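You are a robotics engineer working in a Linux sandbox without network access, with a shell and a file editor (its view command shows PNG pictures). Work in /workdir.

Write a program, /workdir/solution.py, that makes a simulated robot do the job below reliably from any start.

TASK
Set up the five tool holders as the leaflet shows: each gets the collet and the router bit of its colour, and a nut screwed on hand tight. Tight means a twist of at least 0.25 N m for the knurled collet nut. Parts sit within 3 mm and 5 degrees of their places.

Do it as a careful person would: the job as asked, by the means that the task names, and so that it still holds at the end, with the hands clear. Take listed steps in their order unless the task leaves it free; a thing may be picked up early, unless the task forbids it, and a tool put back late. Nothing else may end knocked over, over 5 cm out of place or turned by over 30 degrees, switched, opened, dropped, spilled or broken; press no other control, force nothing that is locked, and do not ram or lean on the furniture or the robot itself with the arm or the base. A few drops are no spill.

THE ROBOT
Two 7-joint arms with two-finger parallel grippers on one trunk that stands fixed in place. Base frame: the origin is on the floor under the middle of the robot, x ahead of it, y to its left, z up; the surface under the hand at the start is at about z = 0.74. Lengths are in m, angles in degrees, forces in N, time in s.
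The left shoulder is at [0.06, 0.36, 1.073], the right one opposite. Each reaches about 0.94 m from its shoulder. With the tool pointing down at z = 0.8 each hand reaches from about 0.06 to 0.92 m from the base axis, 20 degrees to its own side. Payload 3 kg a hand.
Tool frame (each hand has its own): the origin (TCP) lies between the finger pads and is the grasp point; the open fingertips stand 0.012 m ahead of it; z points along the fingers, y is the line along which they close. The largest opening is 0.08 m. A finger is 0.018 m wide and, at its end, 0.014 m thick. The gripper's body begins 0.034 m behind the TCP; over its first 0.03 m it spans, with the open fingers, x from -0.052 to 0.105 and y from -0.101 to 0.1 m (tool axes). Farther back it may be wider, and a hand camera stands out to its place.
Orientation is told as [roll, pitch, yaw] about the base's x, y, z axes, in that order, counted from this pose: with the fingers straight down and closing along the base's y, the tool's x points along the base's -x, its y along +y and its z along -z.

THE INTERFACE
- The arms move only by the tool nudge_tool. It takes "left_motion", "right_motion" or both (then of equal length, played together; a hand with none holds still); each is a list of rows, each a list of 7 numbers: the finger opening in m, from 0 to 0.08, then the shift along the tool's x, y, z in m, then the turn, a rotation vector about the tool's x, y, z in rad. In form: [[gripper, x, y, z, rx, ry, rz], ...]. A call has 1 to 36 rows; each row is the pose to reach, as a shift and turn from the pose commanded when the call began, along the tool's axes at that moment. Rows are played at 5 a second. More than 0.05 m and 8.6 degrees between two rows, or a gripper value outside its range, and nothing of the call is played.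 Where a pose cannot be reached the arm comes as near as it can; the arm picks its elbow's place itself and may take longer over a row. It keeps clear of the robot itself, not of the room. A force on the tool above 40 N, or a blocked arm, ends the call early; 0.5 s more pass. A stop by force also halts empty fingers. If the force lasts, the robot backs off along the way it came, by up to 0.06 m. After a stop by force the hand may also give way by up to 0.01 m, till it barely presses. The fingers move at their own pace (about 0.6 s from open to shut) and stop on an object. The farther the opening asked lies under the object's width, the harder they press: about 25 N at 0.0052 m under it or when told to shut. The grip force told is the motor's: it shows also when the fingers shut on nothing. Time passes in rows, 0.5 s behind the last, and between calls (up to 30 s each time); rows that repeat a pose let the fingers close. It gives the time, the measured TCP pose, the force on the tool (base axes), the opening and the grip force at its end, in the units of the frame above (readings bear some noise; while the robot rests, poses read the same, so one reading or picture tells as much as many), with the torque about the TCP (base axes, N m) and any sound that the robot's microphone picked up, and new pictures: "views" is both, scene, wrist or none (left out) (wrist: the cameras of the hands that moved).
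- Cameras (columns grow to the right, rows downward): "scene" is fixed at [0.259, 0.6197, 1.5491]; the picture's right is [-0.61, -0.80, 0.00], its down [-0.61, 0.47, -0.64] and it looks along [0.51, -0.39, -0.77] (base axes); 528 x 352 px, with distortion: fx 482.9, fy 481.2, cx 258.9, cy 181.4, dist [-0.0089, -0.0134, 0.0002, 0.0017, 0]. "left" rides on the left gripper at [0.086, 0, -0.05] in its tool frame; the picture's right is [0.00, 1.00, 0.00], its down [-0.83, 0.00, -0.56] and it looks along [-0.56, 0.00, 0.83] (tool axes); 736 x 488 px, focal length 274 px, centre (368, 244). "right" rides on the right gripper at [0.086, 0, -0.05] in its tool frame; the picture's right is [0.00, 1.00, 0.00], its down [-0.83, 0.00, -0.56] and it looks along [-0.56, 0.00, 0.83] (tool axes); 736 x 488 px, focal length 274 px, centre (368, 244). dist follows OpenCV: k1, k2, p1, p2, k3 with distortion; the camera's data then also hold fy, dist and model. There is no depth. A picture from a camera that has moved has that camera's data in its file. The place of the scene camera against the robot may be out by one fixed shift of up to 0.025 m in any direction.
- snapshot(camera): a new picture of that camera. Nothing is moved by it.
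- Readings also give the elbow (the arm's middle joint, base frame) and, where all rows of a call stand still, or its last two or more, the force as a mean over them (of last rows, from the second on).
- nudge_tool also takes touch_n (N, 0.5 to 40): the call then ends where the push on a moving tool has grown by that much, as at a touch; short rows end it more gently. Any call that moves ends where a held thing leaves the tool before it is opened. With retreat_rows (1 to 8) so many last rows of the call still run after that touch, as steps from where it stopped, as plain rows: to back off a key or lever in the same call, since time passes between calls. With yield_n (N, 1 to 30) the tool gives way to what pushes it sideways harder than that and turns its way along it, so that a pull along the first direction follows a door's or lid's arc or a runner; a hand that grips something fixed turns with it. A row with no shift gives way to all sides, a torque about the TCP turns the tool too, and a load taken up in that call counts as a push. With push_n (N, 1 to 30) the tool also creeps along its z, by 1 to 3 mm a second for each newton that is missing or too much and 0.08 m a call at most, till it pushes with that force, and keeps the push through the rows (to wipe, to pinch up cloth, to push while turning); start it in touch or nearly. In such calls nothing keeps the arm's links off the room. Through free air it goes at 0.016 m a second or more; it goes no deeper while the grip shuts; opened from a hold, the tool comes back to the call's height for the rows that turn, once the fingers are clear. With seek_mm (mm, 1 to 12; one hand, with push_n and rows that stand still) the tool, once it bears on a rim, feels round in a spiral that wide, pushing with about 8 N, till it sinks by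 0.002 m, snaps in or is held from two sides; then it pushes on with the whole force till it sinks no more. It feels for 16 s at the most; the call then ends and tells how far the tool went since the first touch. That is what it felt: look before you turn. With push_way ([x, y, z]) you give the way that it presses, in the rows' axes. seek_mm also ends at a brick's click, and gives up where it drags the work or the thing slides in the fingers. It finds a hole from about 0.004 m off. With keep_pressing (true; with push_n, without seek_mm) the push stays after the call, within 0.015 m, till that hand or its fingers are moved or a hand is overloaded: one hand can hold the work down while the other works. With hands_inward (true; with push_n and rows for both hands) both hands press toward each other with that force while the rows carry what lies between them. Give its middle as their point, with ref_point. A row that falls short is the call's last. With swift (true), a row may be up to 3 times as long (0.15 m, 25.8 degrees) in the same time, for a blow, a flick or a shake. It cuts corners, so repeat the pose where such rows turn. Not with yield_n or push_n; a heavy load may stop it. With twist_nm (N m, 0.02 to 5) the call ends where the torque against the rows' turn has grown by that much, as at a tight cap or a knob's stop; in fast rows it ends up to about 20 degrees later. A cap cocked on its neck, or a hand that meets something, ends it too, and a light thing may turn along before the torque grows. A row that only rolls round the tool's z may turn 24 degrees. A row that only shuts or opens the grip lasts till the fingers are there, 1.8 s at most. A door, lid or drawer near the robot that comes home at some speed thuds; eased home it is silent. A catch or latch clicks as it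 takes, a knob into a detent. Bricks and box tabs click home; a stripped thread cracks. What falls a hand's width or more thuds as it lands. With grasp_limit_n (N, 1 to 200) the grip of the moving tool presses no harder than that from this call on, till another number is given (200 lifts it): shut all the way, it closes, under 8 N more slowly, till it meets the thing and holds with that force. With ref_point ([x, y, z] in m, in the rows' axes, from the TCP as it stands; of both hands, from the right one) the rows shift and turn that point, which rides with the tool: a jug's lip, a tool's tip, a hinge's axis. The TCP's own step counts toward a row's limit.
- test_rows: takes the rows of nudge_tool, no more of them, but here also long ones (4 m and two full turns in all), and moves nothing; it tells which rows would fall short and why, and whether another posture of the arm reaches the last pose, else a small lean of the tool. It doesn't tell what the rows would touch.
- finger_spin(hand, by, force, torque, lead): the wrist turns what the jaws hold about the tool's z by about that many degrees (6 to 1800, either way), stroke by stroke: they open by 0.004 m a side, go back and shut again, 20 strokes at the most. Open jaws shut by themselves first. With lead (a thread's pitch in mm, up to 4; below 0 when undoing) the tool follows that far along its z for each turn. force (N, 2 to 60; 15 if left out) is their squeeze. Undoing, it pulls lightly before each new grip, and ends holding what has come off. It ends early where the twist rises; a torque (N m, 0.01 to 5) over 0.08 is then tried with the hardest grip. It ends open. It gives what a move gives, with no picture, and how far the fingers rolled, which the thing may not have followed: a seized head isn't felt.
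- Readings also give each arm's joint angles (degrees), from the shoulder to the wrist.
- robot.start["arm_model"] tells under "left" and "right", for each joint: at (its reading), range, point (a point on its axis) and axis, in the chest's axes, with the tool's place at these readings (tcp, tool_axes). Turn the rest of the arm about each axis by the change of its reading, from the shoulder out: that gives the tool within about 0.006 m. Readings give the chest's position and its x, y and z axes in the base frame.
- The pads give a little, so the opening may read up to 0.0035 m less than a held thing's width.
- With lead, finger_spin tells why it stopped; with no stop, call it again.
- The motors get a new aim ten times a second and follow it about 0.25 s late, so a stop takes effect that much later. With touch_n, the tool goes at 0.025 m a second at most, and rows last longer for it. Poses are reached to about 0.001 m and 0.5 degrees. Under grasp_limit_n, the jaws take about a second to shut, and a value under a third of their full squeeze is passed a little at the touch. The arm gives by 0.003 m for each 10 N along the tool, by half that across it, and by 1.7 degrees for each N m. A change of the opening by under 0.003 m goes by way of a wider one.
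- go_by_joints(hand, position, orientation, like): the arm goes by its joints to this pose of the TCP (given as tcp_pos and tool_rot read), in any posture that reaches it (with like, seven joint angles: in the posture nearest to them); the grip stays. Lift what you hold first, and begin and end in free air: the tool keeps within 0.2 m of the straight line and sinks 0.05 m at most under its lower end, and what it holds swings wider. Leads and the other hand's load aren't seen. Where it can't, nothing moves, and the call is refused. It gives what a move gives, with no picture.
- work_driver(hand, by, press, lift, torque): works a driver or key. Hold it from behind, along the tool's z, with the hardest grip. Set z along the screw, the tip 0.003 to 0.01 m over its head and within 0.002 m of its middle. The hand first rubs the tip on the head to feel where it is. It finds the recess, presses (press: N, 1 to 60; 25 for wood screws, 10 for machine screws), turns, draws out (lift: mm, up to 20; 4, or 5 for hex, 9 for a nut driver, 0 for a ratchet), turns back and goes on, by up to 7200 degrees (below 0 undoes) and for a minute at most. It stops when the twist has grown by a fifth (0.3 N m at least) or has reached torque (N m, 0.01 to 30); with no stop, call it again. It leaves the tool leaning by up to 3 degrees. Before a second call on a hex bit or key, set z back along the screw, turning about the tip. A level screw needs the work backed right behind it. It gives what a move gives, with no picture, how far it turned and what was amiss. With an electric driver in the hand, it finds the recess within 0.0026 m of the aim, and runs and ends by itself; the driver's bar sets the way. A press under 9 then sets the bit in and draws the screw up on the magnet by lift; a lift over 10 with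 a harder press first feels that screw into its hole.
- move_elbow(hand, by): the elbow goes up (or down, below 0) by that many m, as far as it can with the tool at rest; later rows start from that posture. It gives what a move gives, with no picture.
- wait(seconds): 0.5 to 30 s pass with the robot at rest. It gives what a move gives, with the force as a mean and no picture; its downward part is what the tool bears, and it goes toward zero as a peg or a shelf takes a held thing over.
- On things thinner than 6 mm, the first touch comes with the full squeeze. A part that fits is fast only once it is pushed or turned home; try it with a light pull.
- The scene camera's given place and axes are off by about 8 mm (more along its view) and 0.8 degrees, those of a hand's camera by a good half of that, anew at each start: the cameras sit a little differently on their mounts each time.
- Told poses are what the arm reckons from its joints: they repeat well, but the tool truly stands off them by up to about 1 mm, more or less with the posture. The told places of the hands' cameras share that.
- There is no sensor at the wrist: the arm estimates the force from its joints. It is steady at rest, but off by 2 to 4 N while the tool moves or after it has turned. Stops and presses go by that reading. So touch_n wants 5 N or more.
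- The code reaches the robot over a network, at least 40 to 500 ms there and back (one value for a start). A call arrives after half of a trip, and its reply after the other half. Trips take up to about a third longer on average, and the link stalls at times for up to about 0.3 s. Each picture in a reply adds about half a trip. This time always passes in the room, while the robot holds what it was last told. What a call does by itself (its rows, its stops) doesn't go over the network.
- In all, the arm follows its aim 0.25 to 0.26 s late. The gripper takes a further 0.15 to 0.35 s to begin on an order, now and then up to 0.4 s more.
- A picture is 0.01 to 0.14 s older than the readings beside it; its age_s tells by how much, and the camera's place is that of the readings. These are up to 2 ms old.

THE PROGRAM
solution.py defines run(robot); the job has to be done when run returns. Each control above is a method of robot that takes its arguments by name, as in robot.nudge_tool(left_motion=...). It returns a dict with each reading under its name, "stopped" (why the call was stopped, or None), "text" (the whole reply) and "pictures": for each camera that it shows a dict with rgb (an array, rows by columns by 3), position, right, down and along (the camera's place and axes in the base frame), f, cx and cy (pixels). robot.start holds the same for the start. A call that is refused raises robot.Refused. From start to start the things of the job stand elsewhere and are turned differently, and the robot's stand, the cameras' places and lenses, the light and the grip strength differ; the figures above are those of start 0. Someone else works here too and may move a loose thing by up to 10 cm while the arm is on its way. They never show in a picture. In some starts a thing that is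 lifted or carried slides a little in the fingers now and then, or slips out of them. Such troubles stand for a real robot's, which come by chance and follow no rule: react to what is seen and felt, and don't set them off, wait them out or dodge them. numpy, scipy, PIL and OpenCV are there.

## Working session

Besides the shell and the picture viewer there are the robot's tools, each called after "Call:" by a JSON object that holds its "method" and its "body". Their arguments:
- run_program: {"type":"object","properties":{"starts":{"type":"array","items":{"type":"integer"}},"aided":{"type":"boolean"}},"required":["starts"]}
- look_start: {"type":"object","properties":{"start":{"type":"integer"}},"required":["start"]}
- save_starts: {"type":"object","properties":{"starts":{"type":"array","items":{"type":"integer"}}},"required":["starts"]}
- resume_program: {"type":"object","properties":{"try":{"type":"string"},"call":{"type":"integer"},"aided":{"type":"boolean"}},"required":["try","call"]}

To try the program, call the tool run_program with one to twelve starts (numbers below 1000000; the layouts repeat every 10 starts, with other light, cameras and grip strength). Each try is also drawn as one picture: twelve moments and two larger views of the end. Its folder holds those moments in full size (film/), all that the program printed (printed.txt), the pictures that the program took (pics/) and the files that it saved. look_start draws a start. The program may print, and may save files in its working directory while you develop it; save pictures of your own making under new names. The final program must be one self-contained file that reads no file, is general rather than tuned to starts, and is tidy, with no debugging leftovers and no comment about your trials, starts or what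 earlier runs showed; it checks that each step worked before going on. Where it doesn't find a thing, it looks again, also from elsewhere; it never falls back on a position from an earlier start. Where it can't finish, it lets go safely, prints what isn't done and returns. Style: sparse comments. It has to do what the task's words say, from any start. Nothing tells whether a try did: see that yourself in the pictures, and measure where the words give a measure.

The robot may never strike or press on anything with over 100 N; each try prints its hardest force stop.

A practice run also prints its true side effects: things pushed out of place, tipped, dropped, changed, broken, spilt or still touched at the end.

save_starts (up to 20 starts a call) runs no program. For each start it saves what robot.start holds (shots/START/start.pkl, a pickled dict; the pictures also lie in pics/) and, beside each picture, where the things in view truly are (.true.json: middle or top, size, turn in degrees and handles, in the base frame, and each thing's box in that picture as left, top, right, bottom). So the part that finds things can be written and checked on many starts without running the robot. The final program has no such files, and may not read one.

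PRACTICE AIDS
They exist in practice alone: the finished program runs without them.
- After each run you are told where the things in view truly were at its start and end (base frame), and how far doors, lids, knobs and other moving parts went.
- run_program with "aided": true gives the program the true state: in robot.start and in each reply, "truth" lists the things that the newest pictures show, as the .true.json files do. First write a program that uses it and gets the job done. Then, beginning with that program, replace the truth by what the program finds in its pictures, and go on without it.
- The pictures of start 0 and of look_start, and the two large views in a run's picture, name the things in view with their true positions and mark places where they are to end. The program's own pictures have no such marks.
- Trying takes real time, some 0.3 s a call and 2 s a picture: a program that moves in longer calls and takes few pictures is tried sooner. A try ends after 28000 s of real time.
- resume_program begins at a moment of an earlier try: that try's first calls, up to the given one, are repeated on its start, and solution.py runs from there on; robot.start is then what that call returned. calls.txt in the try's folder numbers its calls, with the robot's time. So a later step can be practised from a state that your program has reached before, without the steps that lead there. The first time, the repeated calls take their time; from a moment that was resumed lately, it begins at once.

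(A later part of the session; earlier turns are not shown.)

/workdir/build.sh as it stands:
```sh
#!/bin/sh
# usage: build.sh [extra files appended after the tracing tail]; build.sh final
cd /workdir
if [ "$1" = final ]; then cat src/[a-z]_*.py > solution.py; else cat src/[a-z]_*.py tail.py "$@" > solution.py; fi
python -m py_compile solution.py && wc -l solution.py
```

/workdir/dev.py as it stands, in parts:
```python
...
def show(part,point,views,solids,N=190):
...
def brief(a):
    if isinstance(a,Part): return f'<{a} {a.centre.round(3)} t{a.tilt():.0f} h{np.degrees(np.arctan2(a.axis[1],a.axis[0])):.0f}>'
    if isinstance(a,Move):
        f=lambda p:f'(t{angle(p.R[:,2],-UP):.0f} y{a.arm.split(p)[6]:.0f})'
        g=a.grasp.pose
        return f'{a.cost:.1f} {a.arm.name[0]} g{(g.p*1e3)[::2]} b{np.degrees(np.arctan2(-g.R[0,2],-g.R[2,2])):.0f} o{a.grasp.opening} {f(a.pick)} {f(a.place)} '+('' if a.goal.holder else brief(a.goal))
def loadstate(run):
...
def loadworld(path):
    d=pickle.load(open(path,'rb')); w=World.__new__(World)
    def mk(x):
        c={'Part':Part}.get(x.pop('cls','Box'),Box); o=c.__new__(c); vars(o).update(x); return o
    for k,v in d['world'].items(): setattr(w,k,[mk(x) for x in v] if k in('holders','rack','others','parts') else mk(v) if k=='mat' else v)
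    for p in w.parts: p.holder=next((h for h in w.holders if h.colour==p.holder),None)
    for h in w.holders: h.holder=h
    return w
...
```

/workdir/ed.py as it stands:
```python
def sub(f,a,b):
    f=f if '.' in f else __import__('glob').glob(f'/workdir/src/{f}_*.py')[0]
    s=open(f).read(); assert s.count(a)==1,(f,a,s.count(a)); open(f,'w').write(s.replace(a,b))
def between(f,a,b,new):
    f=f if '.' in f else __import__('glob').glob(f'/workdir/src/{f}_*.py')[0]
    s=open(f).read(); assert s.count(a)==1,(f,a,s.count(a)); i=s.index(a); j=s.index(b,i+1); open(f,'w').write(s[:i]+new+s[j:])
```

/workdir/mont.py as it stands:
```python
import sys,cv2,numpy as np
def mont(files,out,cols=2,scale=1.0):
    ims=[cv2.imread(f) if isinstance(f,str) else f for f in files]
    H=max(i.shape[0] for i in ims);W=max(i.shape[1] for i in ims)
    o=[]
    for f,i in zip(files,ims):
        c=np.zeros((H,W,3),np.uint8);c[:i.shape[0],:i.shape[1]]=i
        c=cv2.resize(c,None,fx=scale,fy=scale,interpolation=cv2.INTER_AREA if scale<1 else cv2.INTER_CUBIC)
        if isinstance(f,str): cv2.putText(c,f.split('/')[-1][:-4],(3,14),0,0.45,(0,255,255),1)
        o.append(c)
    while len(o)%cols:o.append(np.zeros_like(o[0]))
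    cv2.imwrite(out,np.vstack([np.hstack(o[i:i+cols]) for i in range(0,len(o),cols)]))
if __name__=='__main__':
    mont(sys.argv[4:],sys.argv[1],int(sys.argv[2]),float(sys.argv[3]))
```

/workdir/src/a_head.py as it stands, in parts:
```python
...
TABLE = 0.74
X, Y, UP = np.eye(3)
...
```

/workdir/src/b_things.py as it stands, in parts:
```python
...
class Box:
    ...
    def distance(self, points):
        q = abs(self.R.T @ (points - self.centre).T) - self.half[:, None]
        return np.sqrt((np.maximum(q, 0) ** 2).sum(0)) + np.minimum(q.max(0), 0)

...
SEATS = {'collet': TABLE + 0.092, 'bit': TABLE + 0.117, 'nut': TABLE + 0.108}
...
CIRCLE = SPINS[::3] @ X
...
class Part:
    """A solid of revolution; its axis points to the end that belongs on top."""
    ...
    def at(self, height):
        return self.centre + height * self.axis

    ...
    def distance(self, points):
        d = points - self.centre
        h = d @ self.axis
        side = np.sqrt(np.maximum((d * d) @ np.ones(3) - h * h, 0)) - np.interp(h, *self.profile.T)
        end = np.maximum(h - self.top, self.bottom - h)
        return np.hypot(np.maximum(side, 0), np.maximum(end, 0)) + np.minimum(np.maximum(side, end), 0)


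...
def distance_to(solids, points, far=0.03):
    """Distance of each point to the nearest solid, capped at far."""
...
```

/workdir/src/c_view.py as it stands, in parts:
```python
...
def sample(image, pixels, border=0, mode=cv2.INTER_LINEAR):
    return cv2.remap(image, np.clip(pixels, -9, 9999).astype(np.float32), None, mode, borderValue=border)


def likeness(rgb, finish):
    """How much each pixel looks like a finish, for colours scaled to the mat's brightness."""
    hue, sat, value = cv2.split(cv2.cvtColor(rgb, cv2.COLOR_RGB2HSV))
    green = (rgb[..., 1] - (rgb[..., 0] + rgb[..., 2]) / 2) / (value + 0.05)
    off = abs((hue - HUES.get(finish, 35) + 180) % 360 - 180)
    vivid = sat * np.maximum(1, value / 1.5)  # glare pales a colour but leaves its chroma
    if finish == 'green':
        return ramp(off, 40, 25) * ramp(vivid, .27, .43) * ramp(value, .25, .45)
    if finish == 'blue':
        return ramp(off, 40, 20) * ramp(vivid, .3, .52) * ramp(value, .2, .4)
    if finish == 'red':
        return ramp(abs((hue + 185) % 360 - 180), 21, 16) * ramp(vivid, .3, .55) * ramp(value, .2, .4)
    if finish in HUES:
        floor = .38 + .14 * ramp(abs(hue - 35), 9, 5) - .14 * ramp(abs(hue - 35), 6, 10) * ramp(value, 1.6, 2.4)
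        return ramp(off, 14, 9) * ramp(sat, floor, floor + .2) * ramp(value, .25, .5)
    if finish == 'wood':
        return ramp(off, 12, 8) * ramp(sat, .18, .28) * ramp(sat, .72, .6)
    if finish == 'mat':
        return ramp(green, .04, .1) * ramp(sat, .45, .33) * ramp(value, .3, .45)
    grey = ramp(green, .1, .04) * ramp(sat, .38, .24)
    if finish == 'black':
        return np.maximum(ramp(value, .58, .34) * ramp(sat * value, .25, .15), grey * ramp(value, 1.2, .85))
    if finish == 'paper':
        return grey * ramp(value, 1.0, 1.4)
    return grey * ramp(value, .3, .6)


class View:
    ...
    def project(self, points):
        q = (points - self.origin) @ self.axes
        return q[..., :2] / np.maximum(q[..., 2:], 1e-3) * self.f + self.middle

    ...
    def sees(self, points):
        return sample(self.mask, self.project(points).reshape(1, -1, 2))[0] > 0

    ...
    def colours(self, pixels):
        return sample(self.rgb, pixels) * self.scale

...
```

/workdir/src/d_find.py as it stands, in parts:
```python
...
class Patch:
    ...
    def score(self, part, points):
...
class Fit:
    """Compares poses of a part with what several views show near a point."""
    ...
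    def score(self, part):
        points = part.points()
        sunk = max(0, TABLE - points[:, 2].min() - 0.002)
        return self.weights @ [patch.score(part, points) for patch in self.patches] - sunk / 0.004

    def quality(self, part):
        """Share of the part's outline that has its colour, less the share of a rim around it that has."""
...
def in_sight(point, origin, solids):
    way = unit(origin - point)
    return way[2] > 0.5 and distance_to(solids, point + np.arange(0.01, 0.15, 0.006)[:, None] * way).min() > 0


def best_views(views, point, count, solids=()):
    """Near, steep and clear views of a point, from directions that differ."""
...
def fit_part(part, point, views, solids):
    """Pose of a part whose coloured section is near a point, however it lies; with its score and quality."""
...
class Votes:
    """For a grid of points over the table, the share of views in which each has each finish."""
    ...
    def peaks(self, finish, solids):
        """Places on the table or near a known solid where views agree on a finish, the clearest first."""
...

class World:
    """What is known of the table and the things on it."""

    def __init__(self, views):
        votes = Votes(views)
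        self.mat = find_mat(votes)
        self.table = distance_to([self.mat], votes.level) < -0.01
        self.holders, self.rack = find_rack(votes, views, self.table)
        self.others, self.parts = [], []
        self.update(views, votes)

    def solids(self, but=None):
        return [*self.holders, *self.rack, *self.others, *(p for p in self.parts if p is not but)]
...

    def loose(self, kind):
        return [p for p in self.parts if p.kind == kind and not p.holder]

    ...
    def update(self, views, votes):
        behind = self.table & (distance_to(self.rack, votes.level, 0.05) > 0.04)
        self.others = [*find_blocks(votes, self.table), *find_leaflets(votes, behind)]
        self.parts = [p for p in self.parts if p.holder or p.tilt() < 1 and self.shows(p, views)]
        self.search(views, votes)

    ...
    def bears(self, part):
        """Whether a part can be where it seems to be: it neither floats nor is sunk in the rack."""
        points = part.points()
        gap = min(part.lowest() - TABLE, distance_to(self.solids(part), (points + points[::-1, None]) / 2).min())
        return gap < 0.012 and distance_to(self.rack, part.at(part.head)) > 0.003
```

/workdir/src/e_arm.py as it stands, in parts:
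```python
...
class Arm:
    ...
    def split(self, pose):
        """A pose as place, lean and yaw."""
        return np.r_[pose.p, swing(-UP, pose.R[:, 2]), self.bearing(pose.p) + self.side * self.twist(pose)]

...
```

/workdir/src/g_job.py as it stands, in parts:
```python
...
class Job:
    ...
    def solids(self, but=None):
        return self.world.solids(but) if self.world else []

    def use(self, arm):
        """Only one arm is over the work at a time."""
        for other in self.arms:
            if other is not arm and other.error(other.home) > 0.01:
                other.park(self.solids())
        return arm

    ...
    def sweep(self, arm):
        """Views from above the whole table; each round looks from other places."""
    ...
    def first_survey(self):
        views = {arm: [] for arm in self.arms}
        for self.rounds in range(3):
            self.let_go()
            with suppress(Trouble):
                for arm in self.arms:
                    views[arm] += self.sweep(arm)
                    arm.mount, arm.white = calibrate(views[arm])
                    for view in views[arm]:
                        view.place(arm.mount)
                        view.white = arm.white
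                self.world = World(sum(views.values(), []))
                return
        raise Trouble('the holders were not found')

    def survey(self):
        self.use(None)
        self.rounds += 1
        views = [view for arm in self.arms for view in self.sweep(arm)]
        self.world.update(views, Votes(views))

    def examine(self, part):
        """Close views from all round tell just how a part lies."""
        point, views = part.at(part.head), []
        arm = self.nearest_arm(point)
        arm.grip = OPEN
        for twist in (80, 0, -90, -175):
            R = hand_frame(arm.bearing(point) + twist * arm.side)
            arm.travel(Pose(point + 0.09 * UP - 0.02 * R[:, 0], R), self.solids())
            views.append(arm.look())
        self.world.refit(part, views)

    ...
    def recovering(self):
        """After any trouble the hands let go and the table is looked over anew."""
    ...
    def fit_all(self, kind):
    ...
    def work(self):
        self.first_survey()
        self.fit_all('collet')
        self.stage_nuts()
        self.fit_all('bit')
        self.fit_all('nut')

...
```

View /workdir/v/a.png

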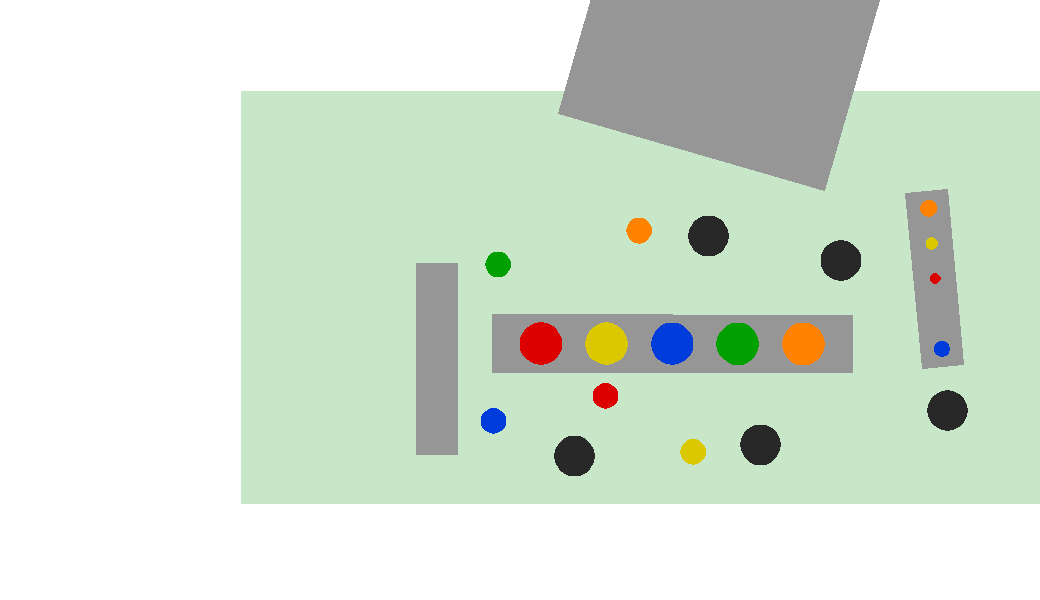

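```bash
cd /workdir && grep -n "found" runs/029_*/log.txt | cut -c1-200 | head -50; cat tr.sh lg.sh
```

```text
runs/029_start1/log.txt:53:  found <orange collet [0.7212 0.3633 0.7637] t40 h96> missing []
runs/029_start1/log.txt:419:  found <yellow bit [ 0.7067 -0.1708  0.793 ] t0 h0> missing []
runs/029_start1/log.txt:579:  found <black nut [ 0.825  -0.2527  0.753 ] t0 h0> missing []
runs/029_start10/log.txt:57:  found <red bit [ 0.6909 -0.1198  0.7957] t2 h23> missing []
runs/029_start12/log.txt:55:  found missing []
runs/029_start12/log.txt:465:  found <black nut [ 0.7191 -0.3455  0.753 ] t0 h0> missing []
runs/029_start15/log.txt:54:  found missing []
runs/029_start15/log.txt:134:  found <orange collet [0.7022 0.6869 0.76  ] t0 h0> missing []
runs/029_start15/log.txt:430:  found <blue bit [ 0.6149 -0.0781  0.793 ] t0 h0> missing []
runs/029_start15/log.txt:710:  found missing []
runs/029_start15/log.txt:792:  found missing []
runs/029_start15/log.txt:876:  found missing []
runs/029_start15/log.txt:959:  found missing []
runs/029_start15/log.txt:1043:  found missing []
runs/029_start15/log.txt:1125:  found missing []
runs/029_start15/log.txt:1177:  found missing []
runs/029_start15/log.txt:1260:  found missing []
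runs/029_start15/log.txt:1346:  found missing []
runs/029_start15/log.txt:1428:  found missing []
runs/029_start15/log.txt:1509:  found missing []
runs/029_start15/log.txt:1597:  found missing []
runs/029_start15/log.txt:1678:  found missing []
runs/029_start15/log.txt:1736:  found missing []
runs/029_start15/log.txt:1820:  found missing []
runs/029_start15/log.txt:1903:  found missing []
runs/029_start15/log.txt:1986:  found missing []
runs/029_start15/log.txt:2067:  found missing []
runs/029_start15/log.txt:2149:  found missing []
runs/029_start15/log.txt:2231:  found missing []
runs/029_start16/log.txt:56:  found missing [('green', ['bit'])]
runs/029_start16/log.txt:181:  found <green bit [ 0.7586 -0.3233  0.793 ] t0 h0> <green collet [0.8269 0.1564 0.7544] t82 h-53> missing []
runs/029_start16/log.txt:416:  found <red collet [0.621  0.1313 0.7544] t82 h101> missing []
runs/029_start16/log.txt:706:  found <yellow bit [ 0.8464 -0.3153  0.793 ] t0 h0> missing []
runs/029_start16/log.txt:838:  found <black nut [ 0.6398 -0.2391  0.753 ] t0 h0> missing []
runs/029_start3/log.txt:55:  found missing []
runs/029_start4/log.txt:58:  found missing []
runs/029_start4/log.txt:141:  found <orange collet [0.8107 0.3366 0.76  ] t0 h0> missing []
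runs/029_start4/log.txt:244:  found <green collet [0.8469 0.2993 0.76  ] t0 h0> missing []
runs/029_start8/log.txt:57:  found missing []
runs/029_start8/log.txt:160:  found <green collet [0.5638 0.4016 0.76  ] t0 h0> missing []
runs/029_start8/log.txt:291:  found <yellow collet [0.821  0.1287 0.76  ] t0 h0> missing []
runs/029_start8/log.txt:722:  found <black nut [ 0.8213 -0.1176  0.753 ] t0 h0> missing []
runs/029_start8/log.txt:858:  found <black nut [0.6292 0.1527 0.753 ] t0 h0> missing []
runs/029_start9/log.txt:54:  found missing []
runs/029_start9/log.txt:318:  found <red bit [ 0.7053 -0.0697  0.793 ] t0 h0> <yellow bit [ 0.7453 -0.0503  0.793 ] t0 h0> <blue bit [ 0.6217 -0.0977  0.793 ] t0 h0> <green bit [ 0.6642 -0.082   0.793
#!/bin/sh
for d in /workdir/runs/$1_start*; do echo "== ${d##*/} $(tail -n1 $d/log.txt)"; awk '/^> fit|^> stage/{f=$2" "$3" "$4} /left the tool/{match($0,/\[[^]]*\]/); print "  SLIP",f,$1,substr($0,RSTART,RLENGTH)} /^! /{t=substr($0,index($0,"TROUBLE")+8,90); if(t!=last && t!~/slipped/)print "  !",f,t; last=t} /^> /{last=""} /seek_mm/{print "  seek",f,$1,substr($0,index($0,"touch:"))} /^  found/{print} /passed its limit/{print "  FORCE",f,$1} /Traceback/{print}' $d/log.txt | sed 's/ t0 h0//g; s/  */ /g; s/ missing \[\]//' | cut -c1-${2:-170} | uniq; done
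#!/bin/sh
grep -v '^    \.\|^> move\|^> pick\|^> carry\|^> put\|^< carry\|^< pick' /workdir/runs/$1/log.txt | sed 's/ t0 h0//g; s/  */ /g; s/stopped in row.*as much as was asked.*/TOUCH/; s/{.touch_n.: \([0-9]*\)}/t\1/; s/holder \[[^]]*\]/holder/' | cut -c1-${2:-200}
```

```bash
cd /workdir && export OPENBLAS_NUM_THREADS=1 && cat > t27.py <<'E'
from dev import *
V,W=loadstate('029_start16')
V=V[:20]
f=min(glob.glob(f'runs/029_start16/state[0-9]*.pkl'),key=lambda f:int(f.split('state')[-1][:-4])); W=loadworld(f)
votes=Votes(V)
for p in votes.peaks('green',W.solids())[:6]:
    ch=best_views(V,p,4,W.solids())
    part,s,q=fit_part(Part('bit','green',p),p,ch,W.solids())
    print(p,len(ch),brief(part),s,q,W.bears(part))
part=Part('bit','green',[0.7586,-0.3233,0.793]); p=part.at(part.head); ch=best_views(V,p,4,W.solids())
F=Fit(part,p,ch,W.solids()); print(F.score(part),F.quality(part))
cv2.imwrite('v/a.png',np.hstack(show(part,p,ch,W.solids(),150)))
E
timeout 300 python t27.py
```

```text
[ 0.76  -0.324  0.824] 4 <green bit [ 0.773 -0.32   0.85 ] t154 h-165> 0.826576804249978 0.5828484232203467 False
[0.808 0.216 0.788] 4 <green bit [0.819 0.216 0.796] t158 h77> -0.4289110564792194 -0.000796836451253789 True
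[0.84  0.236 0.752] 4 <green bit [0.829 0.238 0.792] t160 h-127> -0.3746105819388507 -3.6246470000115824e-05 True
[ 0.676 -0.068  0.788] 4 <green bit [ 0.693 -0.058  0.798] t171 h-73> 0.9714330536341009 0.32468569679280734 False
-0.43192827480270707 0.4661181534560117
```

View /workdir/v/a.png

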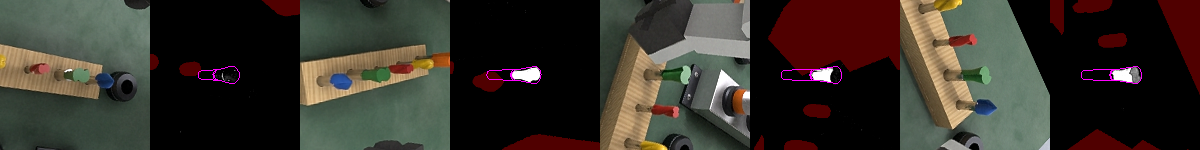

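```bash
cd /workdir && export OPENBLAS_NUM_THREADS=1 && cat > t28.py <<'E'
from dev import *
import os
for run in sorted(glob.glob('runs/029_start*'))+sorted(glob.glob('runs/028_start*')):
    try: V,W=loadstate(run[5:])
    except Exception as e: continue
    T=[t for t in V[0].truth+V[12].truth+V[11].truth+V[3].truth]
    V=V[:20]; out=[]; mats=[]
    f=min(glob.glob(f'{run}/state[0-9]*.pkl'),key=lambda f:int(f.split('state')[-1][:-4])); W=loadworld(f)
    g=[p for p in W.parts if p.colour=='green' and p.kind=='bit']
    top=g[0].at(g[0].top) if g else np.array([0.7586,-0.3233,0.838])
    for v in V:
        if v.sees(top).all() and in_sight(top,v.origin,W.solids()):
            c=v.colours(v.project(top+0.004*CIRCLE)[None]).mean(1)[None]; h=cv2.cvtColor(c,cv2.COLOR_RGB2HSV)[0,0]; out.append(h)
        pts=np.mgrid[.55:.9:.01,-.3:.5:.01,:1].reshape(3,-1).T+TABLE*UP
        pts=pts[(distance_to(W.solids(),pts,.1)>.07)&v.sees(pts)&(W.mat.distance(pts)<-.02)]
        h=cv2.cvtColor(cv2.GaussianBlur(v.rgb*v.scale,(0,0),1),cv2.COLOR_RGB2HSV); h=sample(h,v.project(pts)[None],0,cv2.INTER_NEAREST)[0]
        mats.append(h[abs(h[:,0]-135)<45])
    out=np.array(out); m=np.vstack(mats); o=out[out[:,1].argsort()[:2]]
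    print(run[5:],'top',o.round(2).tolist().__repr__()[:0],o.round(2).ravel(),'chroma',(o[:,1]*o[:,2]).round(2),'mat hue',np.percentile(m[:,0],[2,50,98]).round(),'sat',np.percentile(m[:,1],[50,99]).round(2),'val',np.percentile(m[:,2],[99]).round(2),'chroma',np.percentile(m[:,1]*m[:,2],[50,99,99.9]).round(2))
E
timeout 500 python t28.py
```

```text
Traceback (most recent call last):
  File "/workdir/t28.py", line 16, in <module>
    h=cv2.cvtColor(cv2.GaussianBlur(v.rgb*v.scale,(0,0),1),cv2.COLOR_RGB2HSV); h=sample(h,v.project(pts)[None],0,cv2.INTER_NEAREST)[0]
                                                                                 ~~~~~~^^^^^^^^^^^^^^^^^^^^^^^^^^^^^^^^^^^^^^^^^^^^
  File "/workdir/src/c_view.py", line 14, in sample
    return cv2.remap(image, np.clip(pixels, -9, 9999).astype(np.float32), None, mode, borderValue=border)
           ~~~~~~~~~^^^^^^^^^^^^^^^^^^^^^^^^^^^^^^^^^^^^^^^^^^^^^^^^^^^^^^^^^^^^^^^^^^^^^^^^^^^^^^^^^^^^^
cv2.error: OpenCV(4.12.0) /io/opencv/modules/imgproc/src/imgwarp.cpp:1703: error: (-215:Assertion failed) !_map1.empty() in function 'remap'
```

```bash
cd /workdir && export OPENBLAS_NUM_THREADS=1 && sed -i 's/^        h=cv2.cvtColor(cv2.Gauss/        if not len(pts): continue\n&/' t28.py && timeout 500 python t28.py
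```

```text
029_start1 top  [126.09   0.16   1.4  124.77   0.47   1.03] chroma [0.23 0.48] mat hue [127. 136. 142.] sat [0.2  0.26] val [1.45] chroma [0.21 0.3  0.52]
029_start10 top  [124.75   0.21   1.53 123.11   0.45   1.37] chroma [0.33 0.61] mat hue [124. 136. 141.] sat [0.2  0.26] val [1.54] chroma [0.21 0.28 0.61]
029_start12 top  [124.61   0.31   1.51 124.89   0.46   1.26] chroma [0.47 0.58] mat hue [125. 135. 140.] sat [0.19 0.24] val [1.34] chroma [0.2  0.26 0.27]
029_start15 top  [123.63   0.29   1.51 123.25   0.48   1.11] chroma [0.44 0.53] mat hue [127. 134. 140.] sat [0.2  0.24] val [1.28] chroma [0.2  0.25 0.27]
029_start16 top  [127.57   0.21   1.93 125.17   0.27   1.38] chroma [0.41 0.38] mat hue [127. 134. 139.] sat [0.19 0.23] val [1.23] chroma [0.19 0.24 0.26]
029_start3 top  [122.12   0.29   1.3  124.58   0.36   1.53] chroma [0.38 0.55] mat hue [125. 134. 139.] sat [0.2  0.25] val [1.48] chroma [0.2  0.28 0.52]
029_start4 top  [128.13   0.14   1.97 118.74   0.21   1.85] chroma [0.27 0.38] mat hue [123. 134. 140.] sat [0.2  0.25] val [1.4] chroma [0.2  0.26 0.31]
029_start8 top  [124.07   0.22   1.87 123.8    0.37   1.19] chroma [0.42 0.44] mat hue [129. 137. 143.] sat [0.2  0.26] val [1.41] chroma [0.21 0.29 0.47]
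029_start9 top  [127.82   0.24   1.66 124.24   0.47   1.39] chroma [0.39 0.65] mat hue [127. 135. 140.] sat [0.2  0.25] val [1.24] chroma [0.2  0.26 0.27]
028_start1 top  [125.47   0.17   1.38 124.38   0.46   1.02] chroma [0.24 0.47] mat hue [127. 136. 152.] sat [0.2  0.33] val [1.29] chroma [0.19 0.26 0.35]
028_start3 top  [122.77   0.3    1.29 124.97   0.34   1.55] chroma [0.38 0.53] mat hue [118. 134. 140.] sat [0.2 0.3] val [1.42] chroma [0.2  0.28 0.33]
028_start4 top  [130.21   0.14   1.99 119.42   0.2    1.8 ] chroma [0.28 0.37] mat hue [124. 134. 140.] sat [0.2  0.25] val [1.39] chroma [0.21 0.26 0.34]
028_start9 top  [127.04   0.24   1.65 124.46   0.48   1.4 ] chroma [0.39 0.67] mat hue [126. 134. 140.] sat [0.2  0.26] val [1.23] chroma [0.2  0.26 0.27]
```

```bash
cd /workdir && export OPENBLAS_NUM_THREADS=1 && cat ed.py && python - <<'E'
from ed import *
sub('c',"    vivid = sat * np.maximum(1, value / 1.5)  # glare pales a colour but leaves its chroma\n","    vivid = sat * np.maximum(1, value / (1 if finish == 'green' else 1.5))  # glare pales a colour but leaves its chroma\n")
sub('g',"""                self.world = World(sum(views.values(), []))
                return
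""","""                self.world = World(sum(views.values(), []))
                return
""")
between('g',"    def survey(self):","    def examine(","""    def survey(self):
        self.use(None)
        for _ in range(2):
            self.rounds += 1
            views = [view for arm in self.arms for view in self.sweep(arm)]
            self.world.update(views, Votes(views))
            if self.world.is_complete():
                return

""")
sub('g',"""        self.first_survey()
        self.fit_all('collet')""","""        self.first_survey()
        if not self.world.is_complete():
            with self.recovering():
                self.survey()
        self.fit_all('collet')""")
sub('d',"    def loose(self, kind):","""    def is_complete(self):
        return len(self.parts) == len(SEATS) * len(self.holders)

    def loose(self, kind):""")
sub('d',"\n\n\n\nclass World","\n\n\nclass World")
E
grep -n -A14 "def survey" src/g_job.py; timeout 300 python t27.py; ./build.sh
```

```text
def sub(f,a,b):
    f=f if '.' in f else __import__('glob').glob(f'/workdir/src/{f}_*.py')[0]
    s=open(f).read(); assert s.count(a)==1,(f,a,s.count(a)); open(f,'w').write(s.replace(a,b))
def between(f,a,b,new):
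    f=f if '.' in f else __import__('glob').glob(f'/workdir/src/{f}_*.py')[0]
    s=open(f).read(); assert s.count(a)==1,(f,a,s.count(a)); i=s.index(a); j=s.index(b,i+1); open(f,'w').write(s[:i]+new+s[j:])
62:    def survey(self):
63-        self.use(None)
64-        for _ in range(2):
65-            self.rounds += 1
66-            views = [view for arm in self.arms for view in self.sweep(arm)]
67-            self.world.update(views, Votes(views))
68-            if self.world.is_complete():
69-                return
70-
71-    def examine(self, part):
72-        """Close views from all round tell just how a part lies."""
73-        point, views = part.at(part.head), []
74-        arm = self.nearest_arm(point)
75-        arm.grip = OPEN
76-        for twist in (80, 0, -90, -175):
[ 0.756 -0.324  0.828] 4 <green bit [ 0.758 -0.323  0.793] t0 h0> 1.485578697110193 0.6357236664353504 True
[0.808 0.22  0.788] 4 <green bit [0.812 0.219 0.798] t156 h49> -0.4289264865096017 -0.004478874523821309 True
[0.84  0.236 0.752] 4 <green bit [0.829 0.238 0.792] t160 h-127> -0.3759136845448012 -7.302778192822556e-05 True
[ 0.676 -0.064  0.788] 4 <green bit [ 0.692 -0.061  0.804] t173 h-72> 0.916942041262499 0.06414205444247144 False
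1.4728683572562302 0.6314910454670416
1491 solution.py
```

Call:
{"method": "run_program", "body": {"starts": [30,31,32,33,34,35,36,37,38,39], "aided": false}}

```text
start 30: the program ran to its end; ended at 1463 s after 689 calls; force stops 0; side effects: none; picture: runs/031_start30/film.png
truly, at the start (base frame, m): collet middle [0.837, 0.173, 0.76], turned 154.0 degrees; spiral router bit middle [0.691, -0.12, 0.793], turned 177.0 degrees; collet middle [0.563, 0.397, 0.76], turned -98.0 degrees; ball nose router bit middle [0.735, -0.122, 0.793], turned -133.0 degrees; collet middle [0.813, 0.301, 0.76], turned 144.0 degrees; pointed router bit middle [0.604, -0.115, 0.793], turned -83.0 degrees; collet middle [0.833, 0.533, 0.76], turned 162.0 degrees; dovetail router bit middle [0.647, -0.118, 0.793], turned -33.0 degrees; collet middle [0.605, 0.236, 0.76], turned -162.0 degrees; straight router bit middle [0.779, -0.125, 0.793], turned 17.0 degrees; knurled collet nut middle [0.678, 0.555, 0.753], turned -57.0 degrees; knurled collet nut middle [0.846, 0.056, 0.753], turned -2.0 degrees; knurled collet nut middle [0.724, -0.261, 0.753], turned 109.0 degrees; knurled collet nut middle [0.656, 0.136, 0.753], turned -163.0 degrees; knurled collet nut middle [0.86, -0.139, 0.753], turned -81.0 degrees; router bit block middle [0.691, -0.12, 0.757], turned -93.0 degrees
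truly, at the end (base frame, m): collet middle [0.72, 0.323, 0.832], turned -51.0 degrees; spiral router bit middle [0.719, 0.323, 0.857], turned -143.0 degrees; collet middle [0.72, 0.242, 0.832], turned -114.0 degrees; ball nose router bit middle [0.72, 0.242, 0.857], turned -109.0 degrees; collet middle [0.72, 0.16, 0.832], turned -86.0 degrees; pointed router bit middle [0.72, 0.16, 0.857], turned -59.0 degrees; collet middle [0.719, 0.078, 0.832], turned 121.0 degrees; dovetail router bit middle [0.72, 0.078, 0.857], turned -18.0 degrees; straight router bit middle [0.72, -0.004, 0.857], turned 27.0 degrees; knurled collet nut middle [0.72, 0.324, 0.843], turned 52.0 degrees; knurled collet nut middle [0.72, 0.078, 0.843], turned -32.0 degrees; knurled collet nut middle [0.72, -0.004, 0.843], turned -79.0 degrees; knurled collet nut middle [0.72, 0.242, 0.843], turned -49.0 degrees; knurled collet nut middle [0.72, 0.16, 0.843], turned 100.0 degrees; short purlin middle [0.66, -0.51, 0.75], turned 0.0 degrees; collet block middle [0.7, 0.455, 0.75], turned -90.0 degrees

start 31: the program ran to its end; ended at 1875 s after 817 calls; force stops 1, the hardest at 40 N; side effects: none; picture: runs/031_start31/film.png
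truly, at the start (base frame, m): collet middle [0.778, 0.254, 0.76], turned 149.0 degrees; spiral router bit middle [0.664, -0.159, 0.793], turned 164.0 degrees; collet middle [0.569, 0.21, 0.76], turned -56.0 degrees; ball nose router bit middle [0.706, -0.171, 0.793], turned -146.0 degrees; collet middle [0.791, 0.062, 0.76], turned 11.0 degrees; pointed router bit middle [0.579, -0.134, 0.793], turned -96.0 degrees; collet middle [0.613, 0.468, 0.76], turned 127.0 degrees; dovetail router bit middle [0.622, -0.147, 0.793], turned -46.0 degrees; collet middle [0.721, 0.363, 0.762], turned -9.0 degrees; straight router bit middle [0.749, -0.183, 0.793], turned 4.0 degrees; knurled collet nut middle [0.815, 0.485, 0.753], turned -101.0 degrees; knurled collet nut middle [0.617, -0.041, 0.753], turned 73.0 degrees; knurled collet nut middle [0.787, -0.301, 0.753], turned 125.0 degrees; knurled collet nut middle [0.867, -0.042, 0.753], turned 91.0 degrees; knurled collet nut middle [0.867, 0.16, 0.753], turned 178.0 degrees; collet block middle [0.7, 0.406, 0.75], turned -90.0 degrees
truly, at the end (base frame, m): collet middle [0.72, 0.273, 0.832], turned 133.0 degrees; spiral router bit middle [0.72, 0.273, 0.857], turned -141.0 degrees; collet middle [0.721, 0.191, 0.832], turned -56.0 degrees; ball nose router bit middle [0.721, 0.191, 0.857], turned 159.0 degrees; collet middle [0.72, 0.109, 0.832], turned 5.0 degrees; pointed router bit middle [0.72, 0.109, 0.857], turned -71.0 degrees; collet middle [0.72, 0.028, 0.832], turned 56.0 degrees; dovetail router bit middle [0.72, 0.028, 0.857], turned -32.0 degrees; straight router bit middle [0.72, -0.055, 0.857], turned 13.0 degrees; knurled collet nut middle [0.72, 0.274, 0.843], turned 15.0 degrees; knurled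 collet nut middle [0.72, 0.028, 0.843], turned -136.0 degrees; knurled collet nut middle [0.72, -0.054, 0.843], turned -59.0 degrees; knurled collet nut middle [0.72, 0.192, 0.843], turned -124.0 degrees; knurled collet nut middle [0.72, 0.11, 0.843], turned -17.0 degrees; collet block middle [0.7, 0.406, 0.75], turned -90.0 degrees; short purlin middle [0.66, -0.56, 0.75], turned 0.0 degrees

start 32: the program ran to its end; ended at 2244 s after 996 calls; force stops 0; side effects: none; picture: runs/031_start32/film.png
truly, at the start (base frame, m): collet middle [0.8, 0.229, 0.76], turned -46.0 degrees; spiral router bit middle [0.728, -0.202, 0.793], turned -171.0 degrees; collet middle [0.577, 0.519, 0.76], turned 22.0 degrees; ball nose router bit middle [0.771, -0.195, 0.793], turned -121.0 degrees; collet middle [0.574, 0.242, 0.76], turned -121.0 degrees; pointed router bit middle [0.641, -0.215, 0.793], turned -71.0 degrees; collet middle [0.839, 0.326, 0.76], turned -91.0 degrees; dovetail router bit middle [0.685, -0.209, 0.793], turned -21.0 degrees; collet middle [0.641, 0.247, 0.76], turned -118.0 degrees; straight router bit middle [0.815, -0.188, 0.793], turned 29.0 degrees; knurled collet nut middle [0.567, 0.335, 0.753], turned -178.0 degrees; knurled collet nut middle [0.624, 0.167, 0.753], turned 112.0 degrees; knurled collet nut middle [0.745, -0.381, 0.753], turned 118.0 degrees; knurled collet nut middle [0.612, -0.009, 0.753], turned -95.0 degrees; knurled collet nut middle [0.537, 0.009, 0.753], turned 19.0 degrees; router bit block middle [0.728, -0.202, 0.757], turned -81.0 degrees
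truly, at the end (base frame, m): collet middle [0.721, 0.273, 0.832], turned 120.0 degrees; spiral router bit middle [0.721, 0.273, 0.857], turned -132.0 degrees; collet middle [0.721, 0.192, 0.832], turned 60.0 degrees; ball nose router bit middle [0.721, 0.192, 0.857], turned 159.0 degrees; collet middle [0.72, 0.109, 0.832], turned -125.0 degrees; pointed router bit middle [0.721, 0.109, 0.857], turned -51.0 degrees; collet middle [0.721, 0.027, 0.832], turned -118.0 degrees; dovetail router bit middle [0.721, 0.027, 0.857], turned -7.0 degrees; straight router bit middle [0.721, -0.054, 0.857], turned 39.0 degrees; knurled collet nut middle [0.72, 0.274, 0.843], turned -55.0 degrees; knurled collet nut middle [0.72, 0.192, 0.843], turned -104.0 degrees; knurled collet nut middle [0.72, -0.054, 0.843], turned -62.0 degrees; knurled collet nut middle [0.72, 0.028, 0.843], turned 63.0 degrees; knurled collet nut middle [0.72, 0.11, 0.843], turned 178.0 degrees; collet block middle [0.7, 0.405, 0.75], turned -90.0 degrees; short purlin middle [0.66, -0.56, 0.75], turned 0.0 degrees

start 33: the program ran to its end; ended at 1688 s after 778 calls; force stops 0; side effects: none; picture: runs/031_start33/film.png
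truly, at the start (base frame, m): collet middle [0.686, 0.202, 0.76], turned 149.0 degrees; spiral router bit middle [0.711, -0.165, 0.793], turned 163.0 degrees; collet middle [0.9, 0.359, 0.76], turned 173.0 degrees; ball nose router bit middle [0.753, -0.178, 0.793], turned -147.0 degrees; collet middle [0.677, 0.531, 0.76], turned -122.0 degrees; pointed router bit middle [0.627, -0.14, 0.793], turned -97.0 degrees; collet middle [0.65, 0.293, 0.76], turned -93.0 degrees; dovetail router bit middle [0.669, -0.153, 0.793], turned -47.0 degrees; collet middle [0.658, 0.094, 0.76], turned -125.0 degrees; straight router bit middle [0.795, -0.191, 0.793], turned 3.0 degrees; knurled collet nut middle [0.787, 0.604, 0.753], turned -46.0 degrees; knurled collet nut middle [0.887, 0.291, 0.753], turned -89.0 degrees; knurled collet nut middle [0.622, 0.02, 0.753], turned 134.0 degrees; knurled collet nut middle [0.625, 0.375, 0.753], turned -81.0 degrees; knurled collet nut middle [0.875, 0.143, 0.753], turned -145.0 degrees; router bit block middle [0.711, -0.165, 0.757], turned -107.0 degrees
truly, at the end (base frame, m): collet middle [0.77, 0.324, 0.832], turned 158.0 degrees; spiral router bit middle [0.769, 0.324, 0.857], turned -162.0 degrees; collet middle [0.77, 0.242, 0.832], turned -173.0 degrees; ball nose router bit middle [0.769, 0.242, 0.857], turned -115.0 degrees; collet middle [0.769, 0.16, 0.832], turned -151.0 degrees; pointed router bit middle [0.769, 0.159, 0.857], turned -71.0 degrees; collet middle [0.77, 0.078, 0.832], turned -108.0 degrees; dovetail router bit middle [0.77, 0.077, 0.857], turned -28.0 degrees; straight router bit middle [0.77, -0.004, 0.857], turned 13.0 degrees; knurled collet nut middle [0.77, 0.324, 0.843], turned 60.0 degrees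; knurled collet nut middle [0.77, 0.078, 0.843], turned -159.0 degrees; knurled collet nut middle [0.77, -0.004, 0.843], turned -86.0 degrees; knurled collet nut middle [0.77, 0.242, 0.843], turned 50.0 degrees; knurled collet nut middle [0.77, 0.16, 0.843], turned 168.0 degrees; short purlin middle [0.71, -0.51, 0.75], turned 0.0 degrees; collet block middle [0.75, 0.455, 0.75], turned -90.0 degrees

start 34: the program ran to its end; ended at 1721 s after 725 calls; force stops 0; side effects: none; picture: runs/031_start34/film.png
truly, at the start (base frame, m): collet middle [0.843, 0.24, 0.76], turned 19.0 degrees; spiral router bit middle [0.682, 0.008, 0.793], turned 179.0 degrees; collet middle [0.81, 0.686, 0.76], turned -25.0 degrees; ball nose router bit middle [0.726, 0.007, 0.793], turned -131.0 degrees; collet middle [0.882, 0.54, 0.76], turned -53.0 degrees; pointed router bit middle [0.594, 0.01, 0.793], turned -81.0 degrees; collet middle [0.847, 0.3, 0.76], turned 31.0 degrees; dovetail router bit middle [0.638, 0.009, 0.793], turned -31.0 degrees; collet middle [0.814, 0.409, 0.76], turned -116.0 degrees; straight router bit middle [0.77, 0.007, 0.793], turned 19.0 degrees; knurled collet nut middle [0.594, 0.318, 0.753], turned -95.0 degrees; knurled collet nut middle [0.711, 0.733, 0.753], turned 56.0 degrees; knurled collet nut middle [0.622, -0.108, 0.753], turned -66.0 degrees; knurled collet nut middle [0.572, 0.521, 0.753], turned 76.0 degrees; knurled collet nut middle [0.625, 0.116, 0.753], turned 120.0 degrees; router bit block middle [0.682, 0.008, 0.757], turned -91.0 degrees
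truly, at the end (base frame, m): collet middle [0.719, 0.474, 0.832], turned 1.0 degrees; spiral router bit middle [0.72, 0.475, 0.857], turned -141.0 degrees; collet middle [0.72, 0.392, 0.832], turned -51.0 degrees; ball nose router bit middle [0.72, 0.392, 0.857], turned -97.0 degrees; collet middle [0.72, 0.311, 0.832], turned -55.0 degrees; pointed router bit middle [0.72, 0.311, 0.857], turned -50.0 degrees; dovetail router bit middle [0.72, 0.229, 0.857], turned -11.0 degrees; straight router bit middle [0.72, 0.147, 0.857], turned 24.0 degrees; knurled collet nut middle [0.72, 0.31, 0.843], turned 35.0 degrees; knurled collet nut middle [0.72, 0.474, 0.843], turned -156.0 degrees; knurled collet nut middle [0.72, 0.146, 0.843], turned 98.0 degrees; knurled collet nut middle [0.72, 0.392, 0.843], turned -130.0 degrees; knurled collet nut middle [0.72, 0.228, 0.843], turned -87.0 degrees; short purlin middle [0.66, -0.36, 0.75], turned 0.0 degrees; short purlin middle [0.66, -0.415, 0.75], turned 0.0 degrees; collet block middle [0.7, 0.605, 0.75], turned -90.0 degrees

start 35: the program ran to its end; ended at 1879 s after 824 calls; force stops 1, the hardest at 40 N; side effects: none; picture: runs/031_start35/film.png
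truly, at the start (base frame, m): collet middle [0.615, 0.224, 0.76], turned 14.0 degrees; spiral router bit middle [0.703, -0.078, 0.793], turned -180.0 degrees; collet middle [0.788, 0.202, 0.76], turned -42.0 degrees; ball nose router bit middle [0.747, -0.078, 0.793], turned -130.0 degrees; collet middle [0.892, 0.167, 0.76], turned 153.0 degrees; pointed router bit middle [0.615, -0.079, 0.793], turned -80.0 degrees; collet middle [0.819, 0.283, 0.76], turned 96.0 degrees; dovetail router bit middle [0.659, -0.078, 0.793], turned -30.0 degrees; collet middle [0.691, 0.615, 0.76], turned 70.0 degrees; straight router bit middle [0.791, -0.077, 0.793], turned 20.0 degrees; knurled collet nut middle [0.89, 0.335, 0.753], turned -27.0 degrees; knurled collet nut middle [0.824, 0.083, 0.753], turned 158.0 degrees; knurled collet nut middle [0.611, -0.223, 0.753], turned 172.0 degrees; knurled collet nut middle [0.759, -0.172, 0.753], turned -103.0 degrees; knurled collet nut middle [0.582, 0.12, 0.753], turned -58.0 degrees; router bit block middle [0.703, -0.078, 0.757], turned -90.0 degrees
truly, at the end (base frame, m): collet middle [0.721, 0.373, 0.832], turned 32.0 degrees; spiral router bit middle [0.721, 0.373, 0.857], turned -144.0 degrees; collet middle [0.72, 0.292, 0.832], turned 139.0 degrees; ball nose router bit middle [0.721, 0.292, 0.857], turned -106.0 degrees; collet middle [0.721, 0.21, 0.832], turned -177.0 degrees; pointed router bit middle [0.721, 0.21, 0.857], turned -56.0 degrees; dovetail router bit middle [0.72, 0.127, 0.857], turned -13.0 degrees; straight router bit middle [0.72, 0.045, 0.857], turned 30.0 degrees; knurled collet nut middle [0.72, 0.374, 0.843], turned 155.0 degrees; knurled collet nut middle [0.72, 0.292, 0.843], turned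 -112.0 degrees; knurled collet nut middle [0.72, 0.21, 0.843], turned -18.0 degrees; knurled collet nut middle [0.72, 0.046, 0.843], turned 68.0 degrees; knurled collet nut middle [0.72, 0.128, 0.843], turned 96.0 degrees; short purlin middle [0.66, -0.46, 0.75], turned 0.0 degrees; short purlin middle [0.66, -0.515, 0.75], turned 0.0 degrees; collet block middle [0.7, 0.505, 0.75], turned -90.0 degrees

start 36: the program ran to its end; ended at 1597 s after 697 calls; force stops 0; side effects: none; picture: runs/031_start36/film.png
truly, at the start (base frame, m): collet middle [0.654, 0.093, 0.76], turned 32.0 degrees; spiral router bit middle [0.802, -0.319, 0.793], turned -175.0 degrees; collet middle [0.585, -0.016, 0.76], turned 17.0 degrees; ball nose router bit middle [0.846, -0.315, 0.793], turned -125.0 degrees; collet middle [0.624, 0.233, 0.76], turned -130.0 degrees; pointed router bit middle [0.714, -0.327, 0.793], turned -75.0 degrees; collet middle [0.819, 0.227, 0.76], turned 39.0 degrees; dovetail router bit middle [0.758, -0.323, 0.793], turned -25.0 degrees; collet middle [0.861, 0.051, 0.76], turned 95.0 degrees; straight router bit middle [0.89, -0.311, 0.793], turned 25.0 degrees; knurled collet nut middle [0.579, 0.132, 0.753], turned -135.0 degrees; knurled collet nut middle [0.594, -0.101, 0.753], turned 59.0 degrees; knurled collet nut middle [0.825, -0.201, 0.753], turned -16.0 degrees; knurled collet nut middle [0.855, -0.035, 0.753], turned 52.0 degrees; knurled collet nut middle [0.637, -0.335, 0.753], turned 153.0 degrees; short purlin middle [0.66, -0.66, 0.75], turned 0.0 degrees
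truly, at the end (base frame, m): collet middle [0.72, 0.174, 0.832], turned 22.0 degrees; spiral router bit middle [0.719, 0.174, 0.857], turned -140.0 degrees; collet middle [0.72, 0.093, 0.832], turned 30.0 degrees; ball nose router bit middle [0.72, 0.093, 0.857], turned -96.0 degrees; collet middle [0.72, 0.01, 0.832], turned -147.0 degrees; pointed router bit middle [0.721, 0.01, 0.857], turned -48.0 degrees; collet middle [0.72, -0.072, 0.832], turned 11.0 degrees; dovetail router bit middle [0.72, -0.072, 0.857], turned -5.0 degrees; straight router bit middle [0.719, -0.154, 0.857], turned 60.0 degrees; knurled collet nut middle [0.72, 0.174, 0.843], turned 16.0 degrees; knurled collet nut middle [0.72, 0.01, 0.843], turned -141.0 degrees; knurled collet nut middle [0.72, -0.072, 0.843], turned 159.0 degrees; knurled collet nut middle [0.72, 0.092, 0.843], turned -166.0 degrees; knurled collet nut middle [0.72, -0.154, 0.843], turned -21.0 degrees; collet block middle [0.7, 0.305, 0.75], turned -90.0 degrees

start 37: the program ran to its end; ended at 2099 s after 1006 calls; force stops 0; side effects: none; picture: runs/031_start37/film.png
truly, at the start (base frame, m): collet middle [0.798, -0.078, 0.76], turned 2.0 degrees; spiral router bit middle [0.653, -0.363, 0.793], turned 176.0 degrees; collet middle [0.832, 0.13, 0.76], turned -29.0 degrees; ball nose router bit middle [0.697, -0.366, 0.793], turned -134.0 degrees; collet middle [0.915, 0.175, 0.76], turned 39.0 degrees; pointed router bit middle [0.565, -0.356, 0.793], turned -84.0 degrees; collet middle [0.568, 0.132, 0.76], turned 21.0 degrees; dovetail router bit middle [0.609, -0.359, 0.793], turned -34.0 degrees; collet middle [0.593, 0.006, 0.76], turned 161.0 degrees; straight router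 bit middle [0.741, -0.37, 0.793], turned 16.0 degrees; knurled collet nut middle [0.63, 0.083, 0.753], turned 90.0 degrees; knurled collet nut middle [0.708, 0.329, 0.753], turned -102.0 degrees; knurled collet nut middle [0.86, -0.27, 0.753], turned 98.0 degrees; knurled collet nut middle [0.827, -0.152, 0.753], turned -12.0 degrees; knurled collet nut middle [0.674, -0.488, 0.753], turned -49.0 degrees; router bit block middle [0.653, -0.363, 0.757], turned -94.0 degrees
truly, at the end (base frame, m): collet middle [0.721, 0.073, 0.832], turned -152.0 degrees; spiral router bit middle [0.721, 0.073, 0.857], turned -150.0 degrees; collet middle [0.72, -0.009, 0.832], turned -40.0 degrees; ball nose router bit middle [0.72, -0.009, 0.857], turned -124.0 degrees; collet middle [0.72, -0.091, 0.832], turned 49.0 degrees; pointed router bit middle [0.72, -0.091, 0.857], turned -64.0 degrees; dovetail router bit middle [0.72, -0.172, 0.857], turned -20.0 degrees; straight router bit middle [0.719, -0.254, 0.857], turned 40.0 degrees; knurled collet nut middle [0.72, -0.008, 0.843], turned -145.0 degrees; knurled collet nut middle [0.72, 0.074, 0.843], turned 28.0 degrees; knurled collet nut middle [0.72, -0.254, 0.843], turned -141.0 degrees; knurled collet nut middle [0.72, -0.09, 0.843], turned 20.0 degrees; knurled collet nut middle [0.72, -0.172, 0.843], turned 143.0 degrees; router bit block middle [0.653, -0.363, 0.757], turned -94.0 degrees; collet block middle [0.7, 0.205, 0.75], turned -90.0 degrees

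start 38: the program ran to its end; ended at 1901 s after 853 calls; force stops 0; side effects: none; picture: runs/031_start38/film.png
truly, at the start (base frame, m): collet middle [0.914, 0.216, 0.76], turned 158.0 degrees; spiral router bit middle [0.732, -0.295, 0.793], turned 177.0 degrees; collet middle [0.848, 0.207, 0.76], turned 10.0 degrees; ball nose router bit middle [0.776, -0.297, 0.793], turned -133.0 degrees; collet middle [0.59, -0.019, 0.76], turned -116.0 degrees; pointed router bit middle [0.644, -0.29, 0.793], turned -83.0 degrees; collet middle [0.655, 0.374, 0.76], turned 18.0 degrees; dovetail router bit middle [0.688, -0.293, 0.793], turned -33.0 degrees; collet middle [0.56, 0.056, 0.76], turned -56.0 degrees; straight router bit middle [0.82, -0.3, 0.793], turned 17.0 degrees; knurled collet nut middle [0.869, 0.128, 0.753], turned 57.0 degrees; knurled collet nut middle [0.857, 0.014, 0.753], turned 63.0 degrees; knurled collet nut middle [0.817, -0.133, 0.753], turned -22.0 degrees; knurled collet nut middle [0.652, -0.199, 0.753], turned -27.0 degrees; knurled collet nut middle [0.67, -0.442, 0.753], turned 25.0 degrees; collet block middle [0.7, 0.305, 0.75], turned -90.0 degrees
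truly, at the end (base frame, m): collet middle [0.721, 0.174, 0.832], turned 150.0 degrees; spiral router bit middle [0.721, 0.173, 0.857], turned -149.0 degrees; collet middle [0.72, 0.092, 0.832], turned 0.0 degrees; ball nose router bit middle [0.79, -0.203, 0.747], turned -171.0 degrees; collet middle [0.72, 0.009, 0.832], turned -113.0 degrees; pointed router bit middle [0.721, 0.009, 0.857], turned -58.0 degrees; collet middle [0.72, -0.072, 0.832], turned -20.0 degrees; dovetail router bit middle [0.72, -0.072, 0.857], turned -14.0 degrees; straight router bit middle [0.72, -0.155, 0.857], turned 28.0 degrees; knurled collet nut middle [0.72, 0.01, 0.843], turned -135.0 degrees; knurled collet nut middle [0.72, 0.174, 0.843], turned 51.0 degrees; knurled collet nut middle [0.817, -0.133, 0.753], turned -22.0 degrees; knurled collet nut middle [0.72, -0.072, 0.843], turned 161.0 degrees; knurled collet nut middle [0.72, -0.154, 0.843], turned -140.0 degrees; collet block middle [0.7, 0.305, 0.75], turned -90.0 degrees; router bit block middle [0.732, -0.295, 0.757], turned -93.0 degrees
Not done: the yellow holder has no bit.

start 39: the program ran to its end; ended at 1715 s after 721 calls; force stops 0; side effects: none; picture: runs/031_start39/film.png
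truly, at the start (base frame, m): collet middle [0.701, 0.608, 0.76], turned -49.0 degrees; spiral router bit middle [0.704, -0.117, 0.793], turned 176.0 degrees; collet middle [0.818, 0.221, 0.76], turned 123.0 degrees; ball nose router bit middle [0.748, -0.12, 0.793], turned -134.0 degrees; collet middle [0.589, 0.273, 0.76], turned 24.0 degrees; pointed router bit middle [0.616, -0.111, 0.793], turned -84.0 degrees; collet middle [0.877, 0.451, 0.76], turned 80.0 degrees; dovetail router bit middle [0.66, -0.114, 0.793], turned -34.0 degrees; collet middle [0.885, 0.369, 0.76], turned -79.0 degrees; straight router bit middle [0.792, -0.124, 0.793], turned 16.0 degrees; knurled collet nut middle [0.612, 0.155, 0.753], turned -138.0 degrees; knurled collet nut middle [0.847, 0.139, 0.753], turned -31.0 degrees; knurled collet nut middle [0.599, 0.06, 0.753], turned 177.0 degrees; knurled collet nut middle [0.649, -0.207, 0.753], turned 152.0 degrees; knurled collet nut middle [0.868, 0.034, 0.753], turned -164.0 degrees; short purlin middle [0.66, -0.515, 0.75], turned 0.0 degrees
truly, at the end (base frame, m): collet middle [0.72, 0.374, 0.832], turned -68.0 degrees; spiral router bit middle [0.719, 0.374, 0.857], turned -149.0 degrees; collet middle [0.72, 0.292, 0.832], turned -82.0 degrees; ball nose router bit middle [0.72, 0.292, 0.857], turned -118.0 degrees; collet middle [0.72, 0.21, 0.832], turned 19.0 degrees; pointed router bit middle [0.72, 0.21, 0.857], turned -59.0 degrees; collet middle [0.72, 0.129, 0.832], turned 56.0 degrees; dovetail router bit middle [0.719, 0.129, 0.857], turned -13.0 degrees; straight router bit middle [0.72, 0.047, 0.857], turned 26.0 degrees; knurled collet nut middle [0.72, 0.21, 0.843], turned 3.0 degrees; knurled collet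 nut middle [0.72, 0.292, 0.843], turned 133.0 degrees; knurled collet nut middle [0.72, 0.128, 0.843], turned -27.0 degrees; knurled collet nut middle [0.72, 0.046, 0.843], turned -43.0 degrees; knurled collet nut middle [0.72, 0.374, 0.843], turned -132.0 degrees; short purlin middle [0.66, -0.46, 0.75], turned 0.0 degrees; short purlin middle [0.66, -0.515, 0.75], turned 0.0 degrees
```

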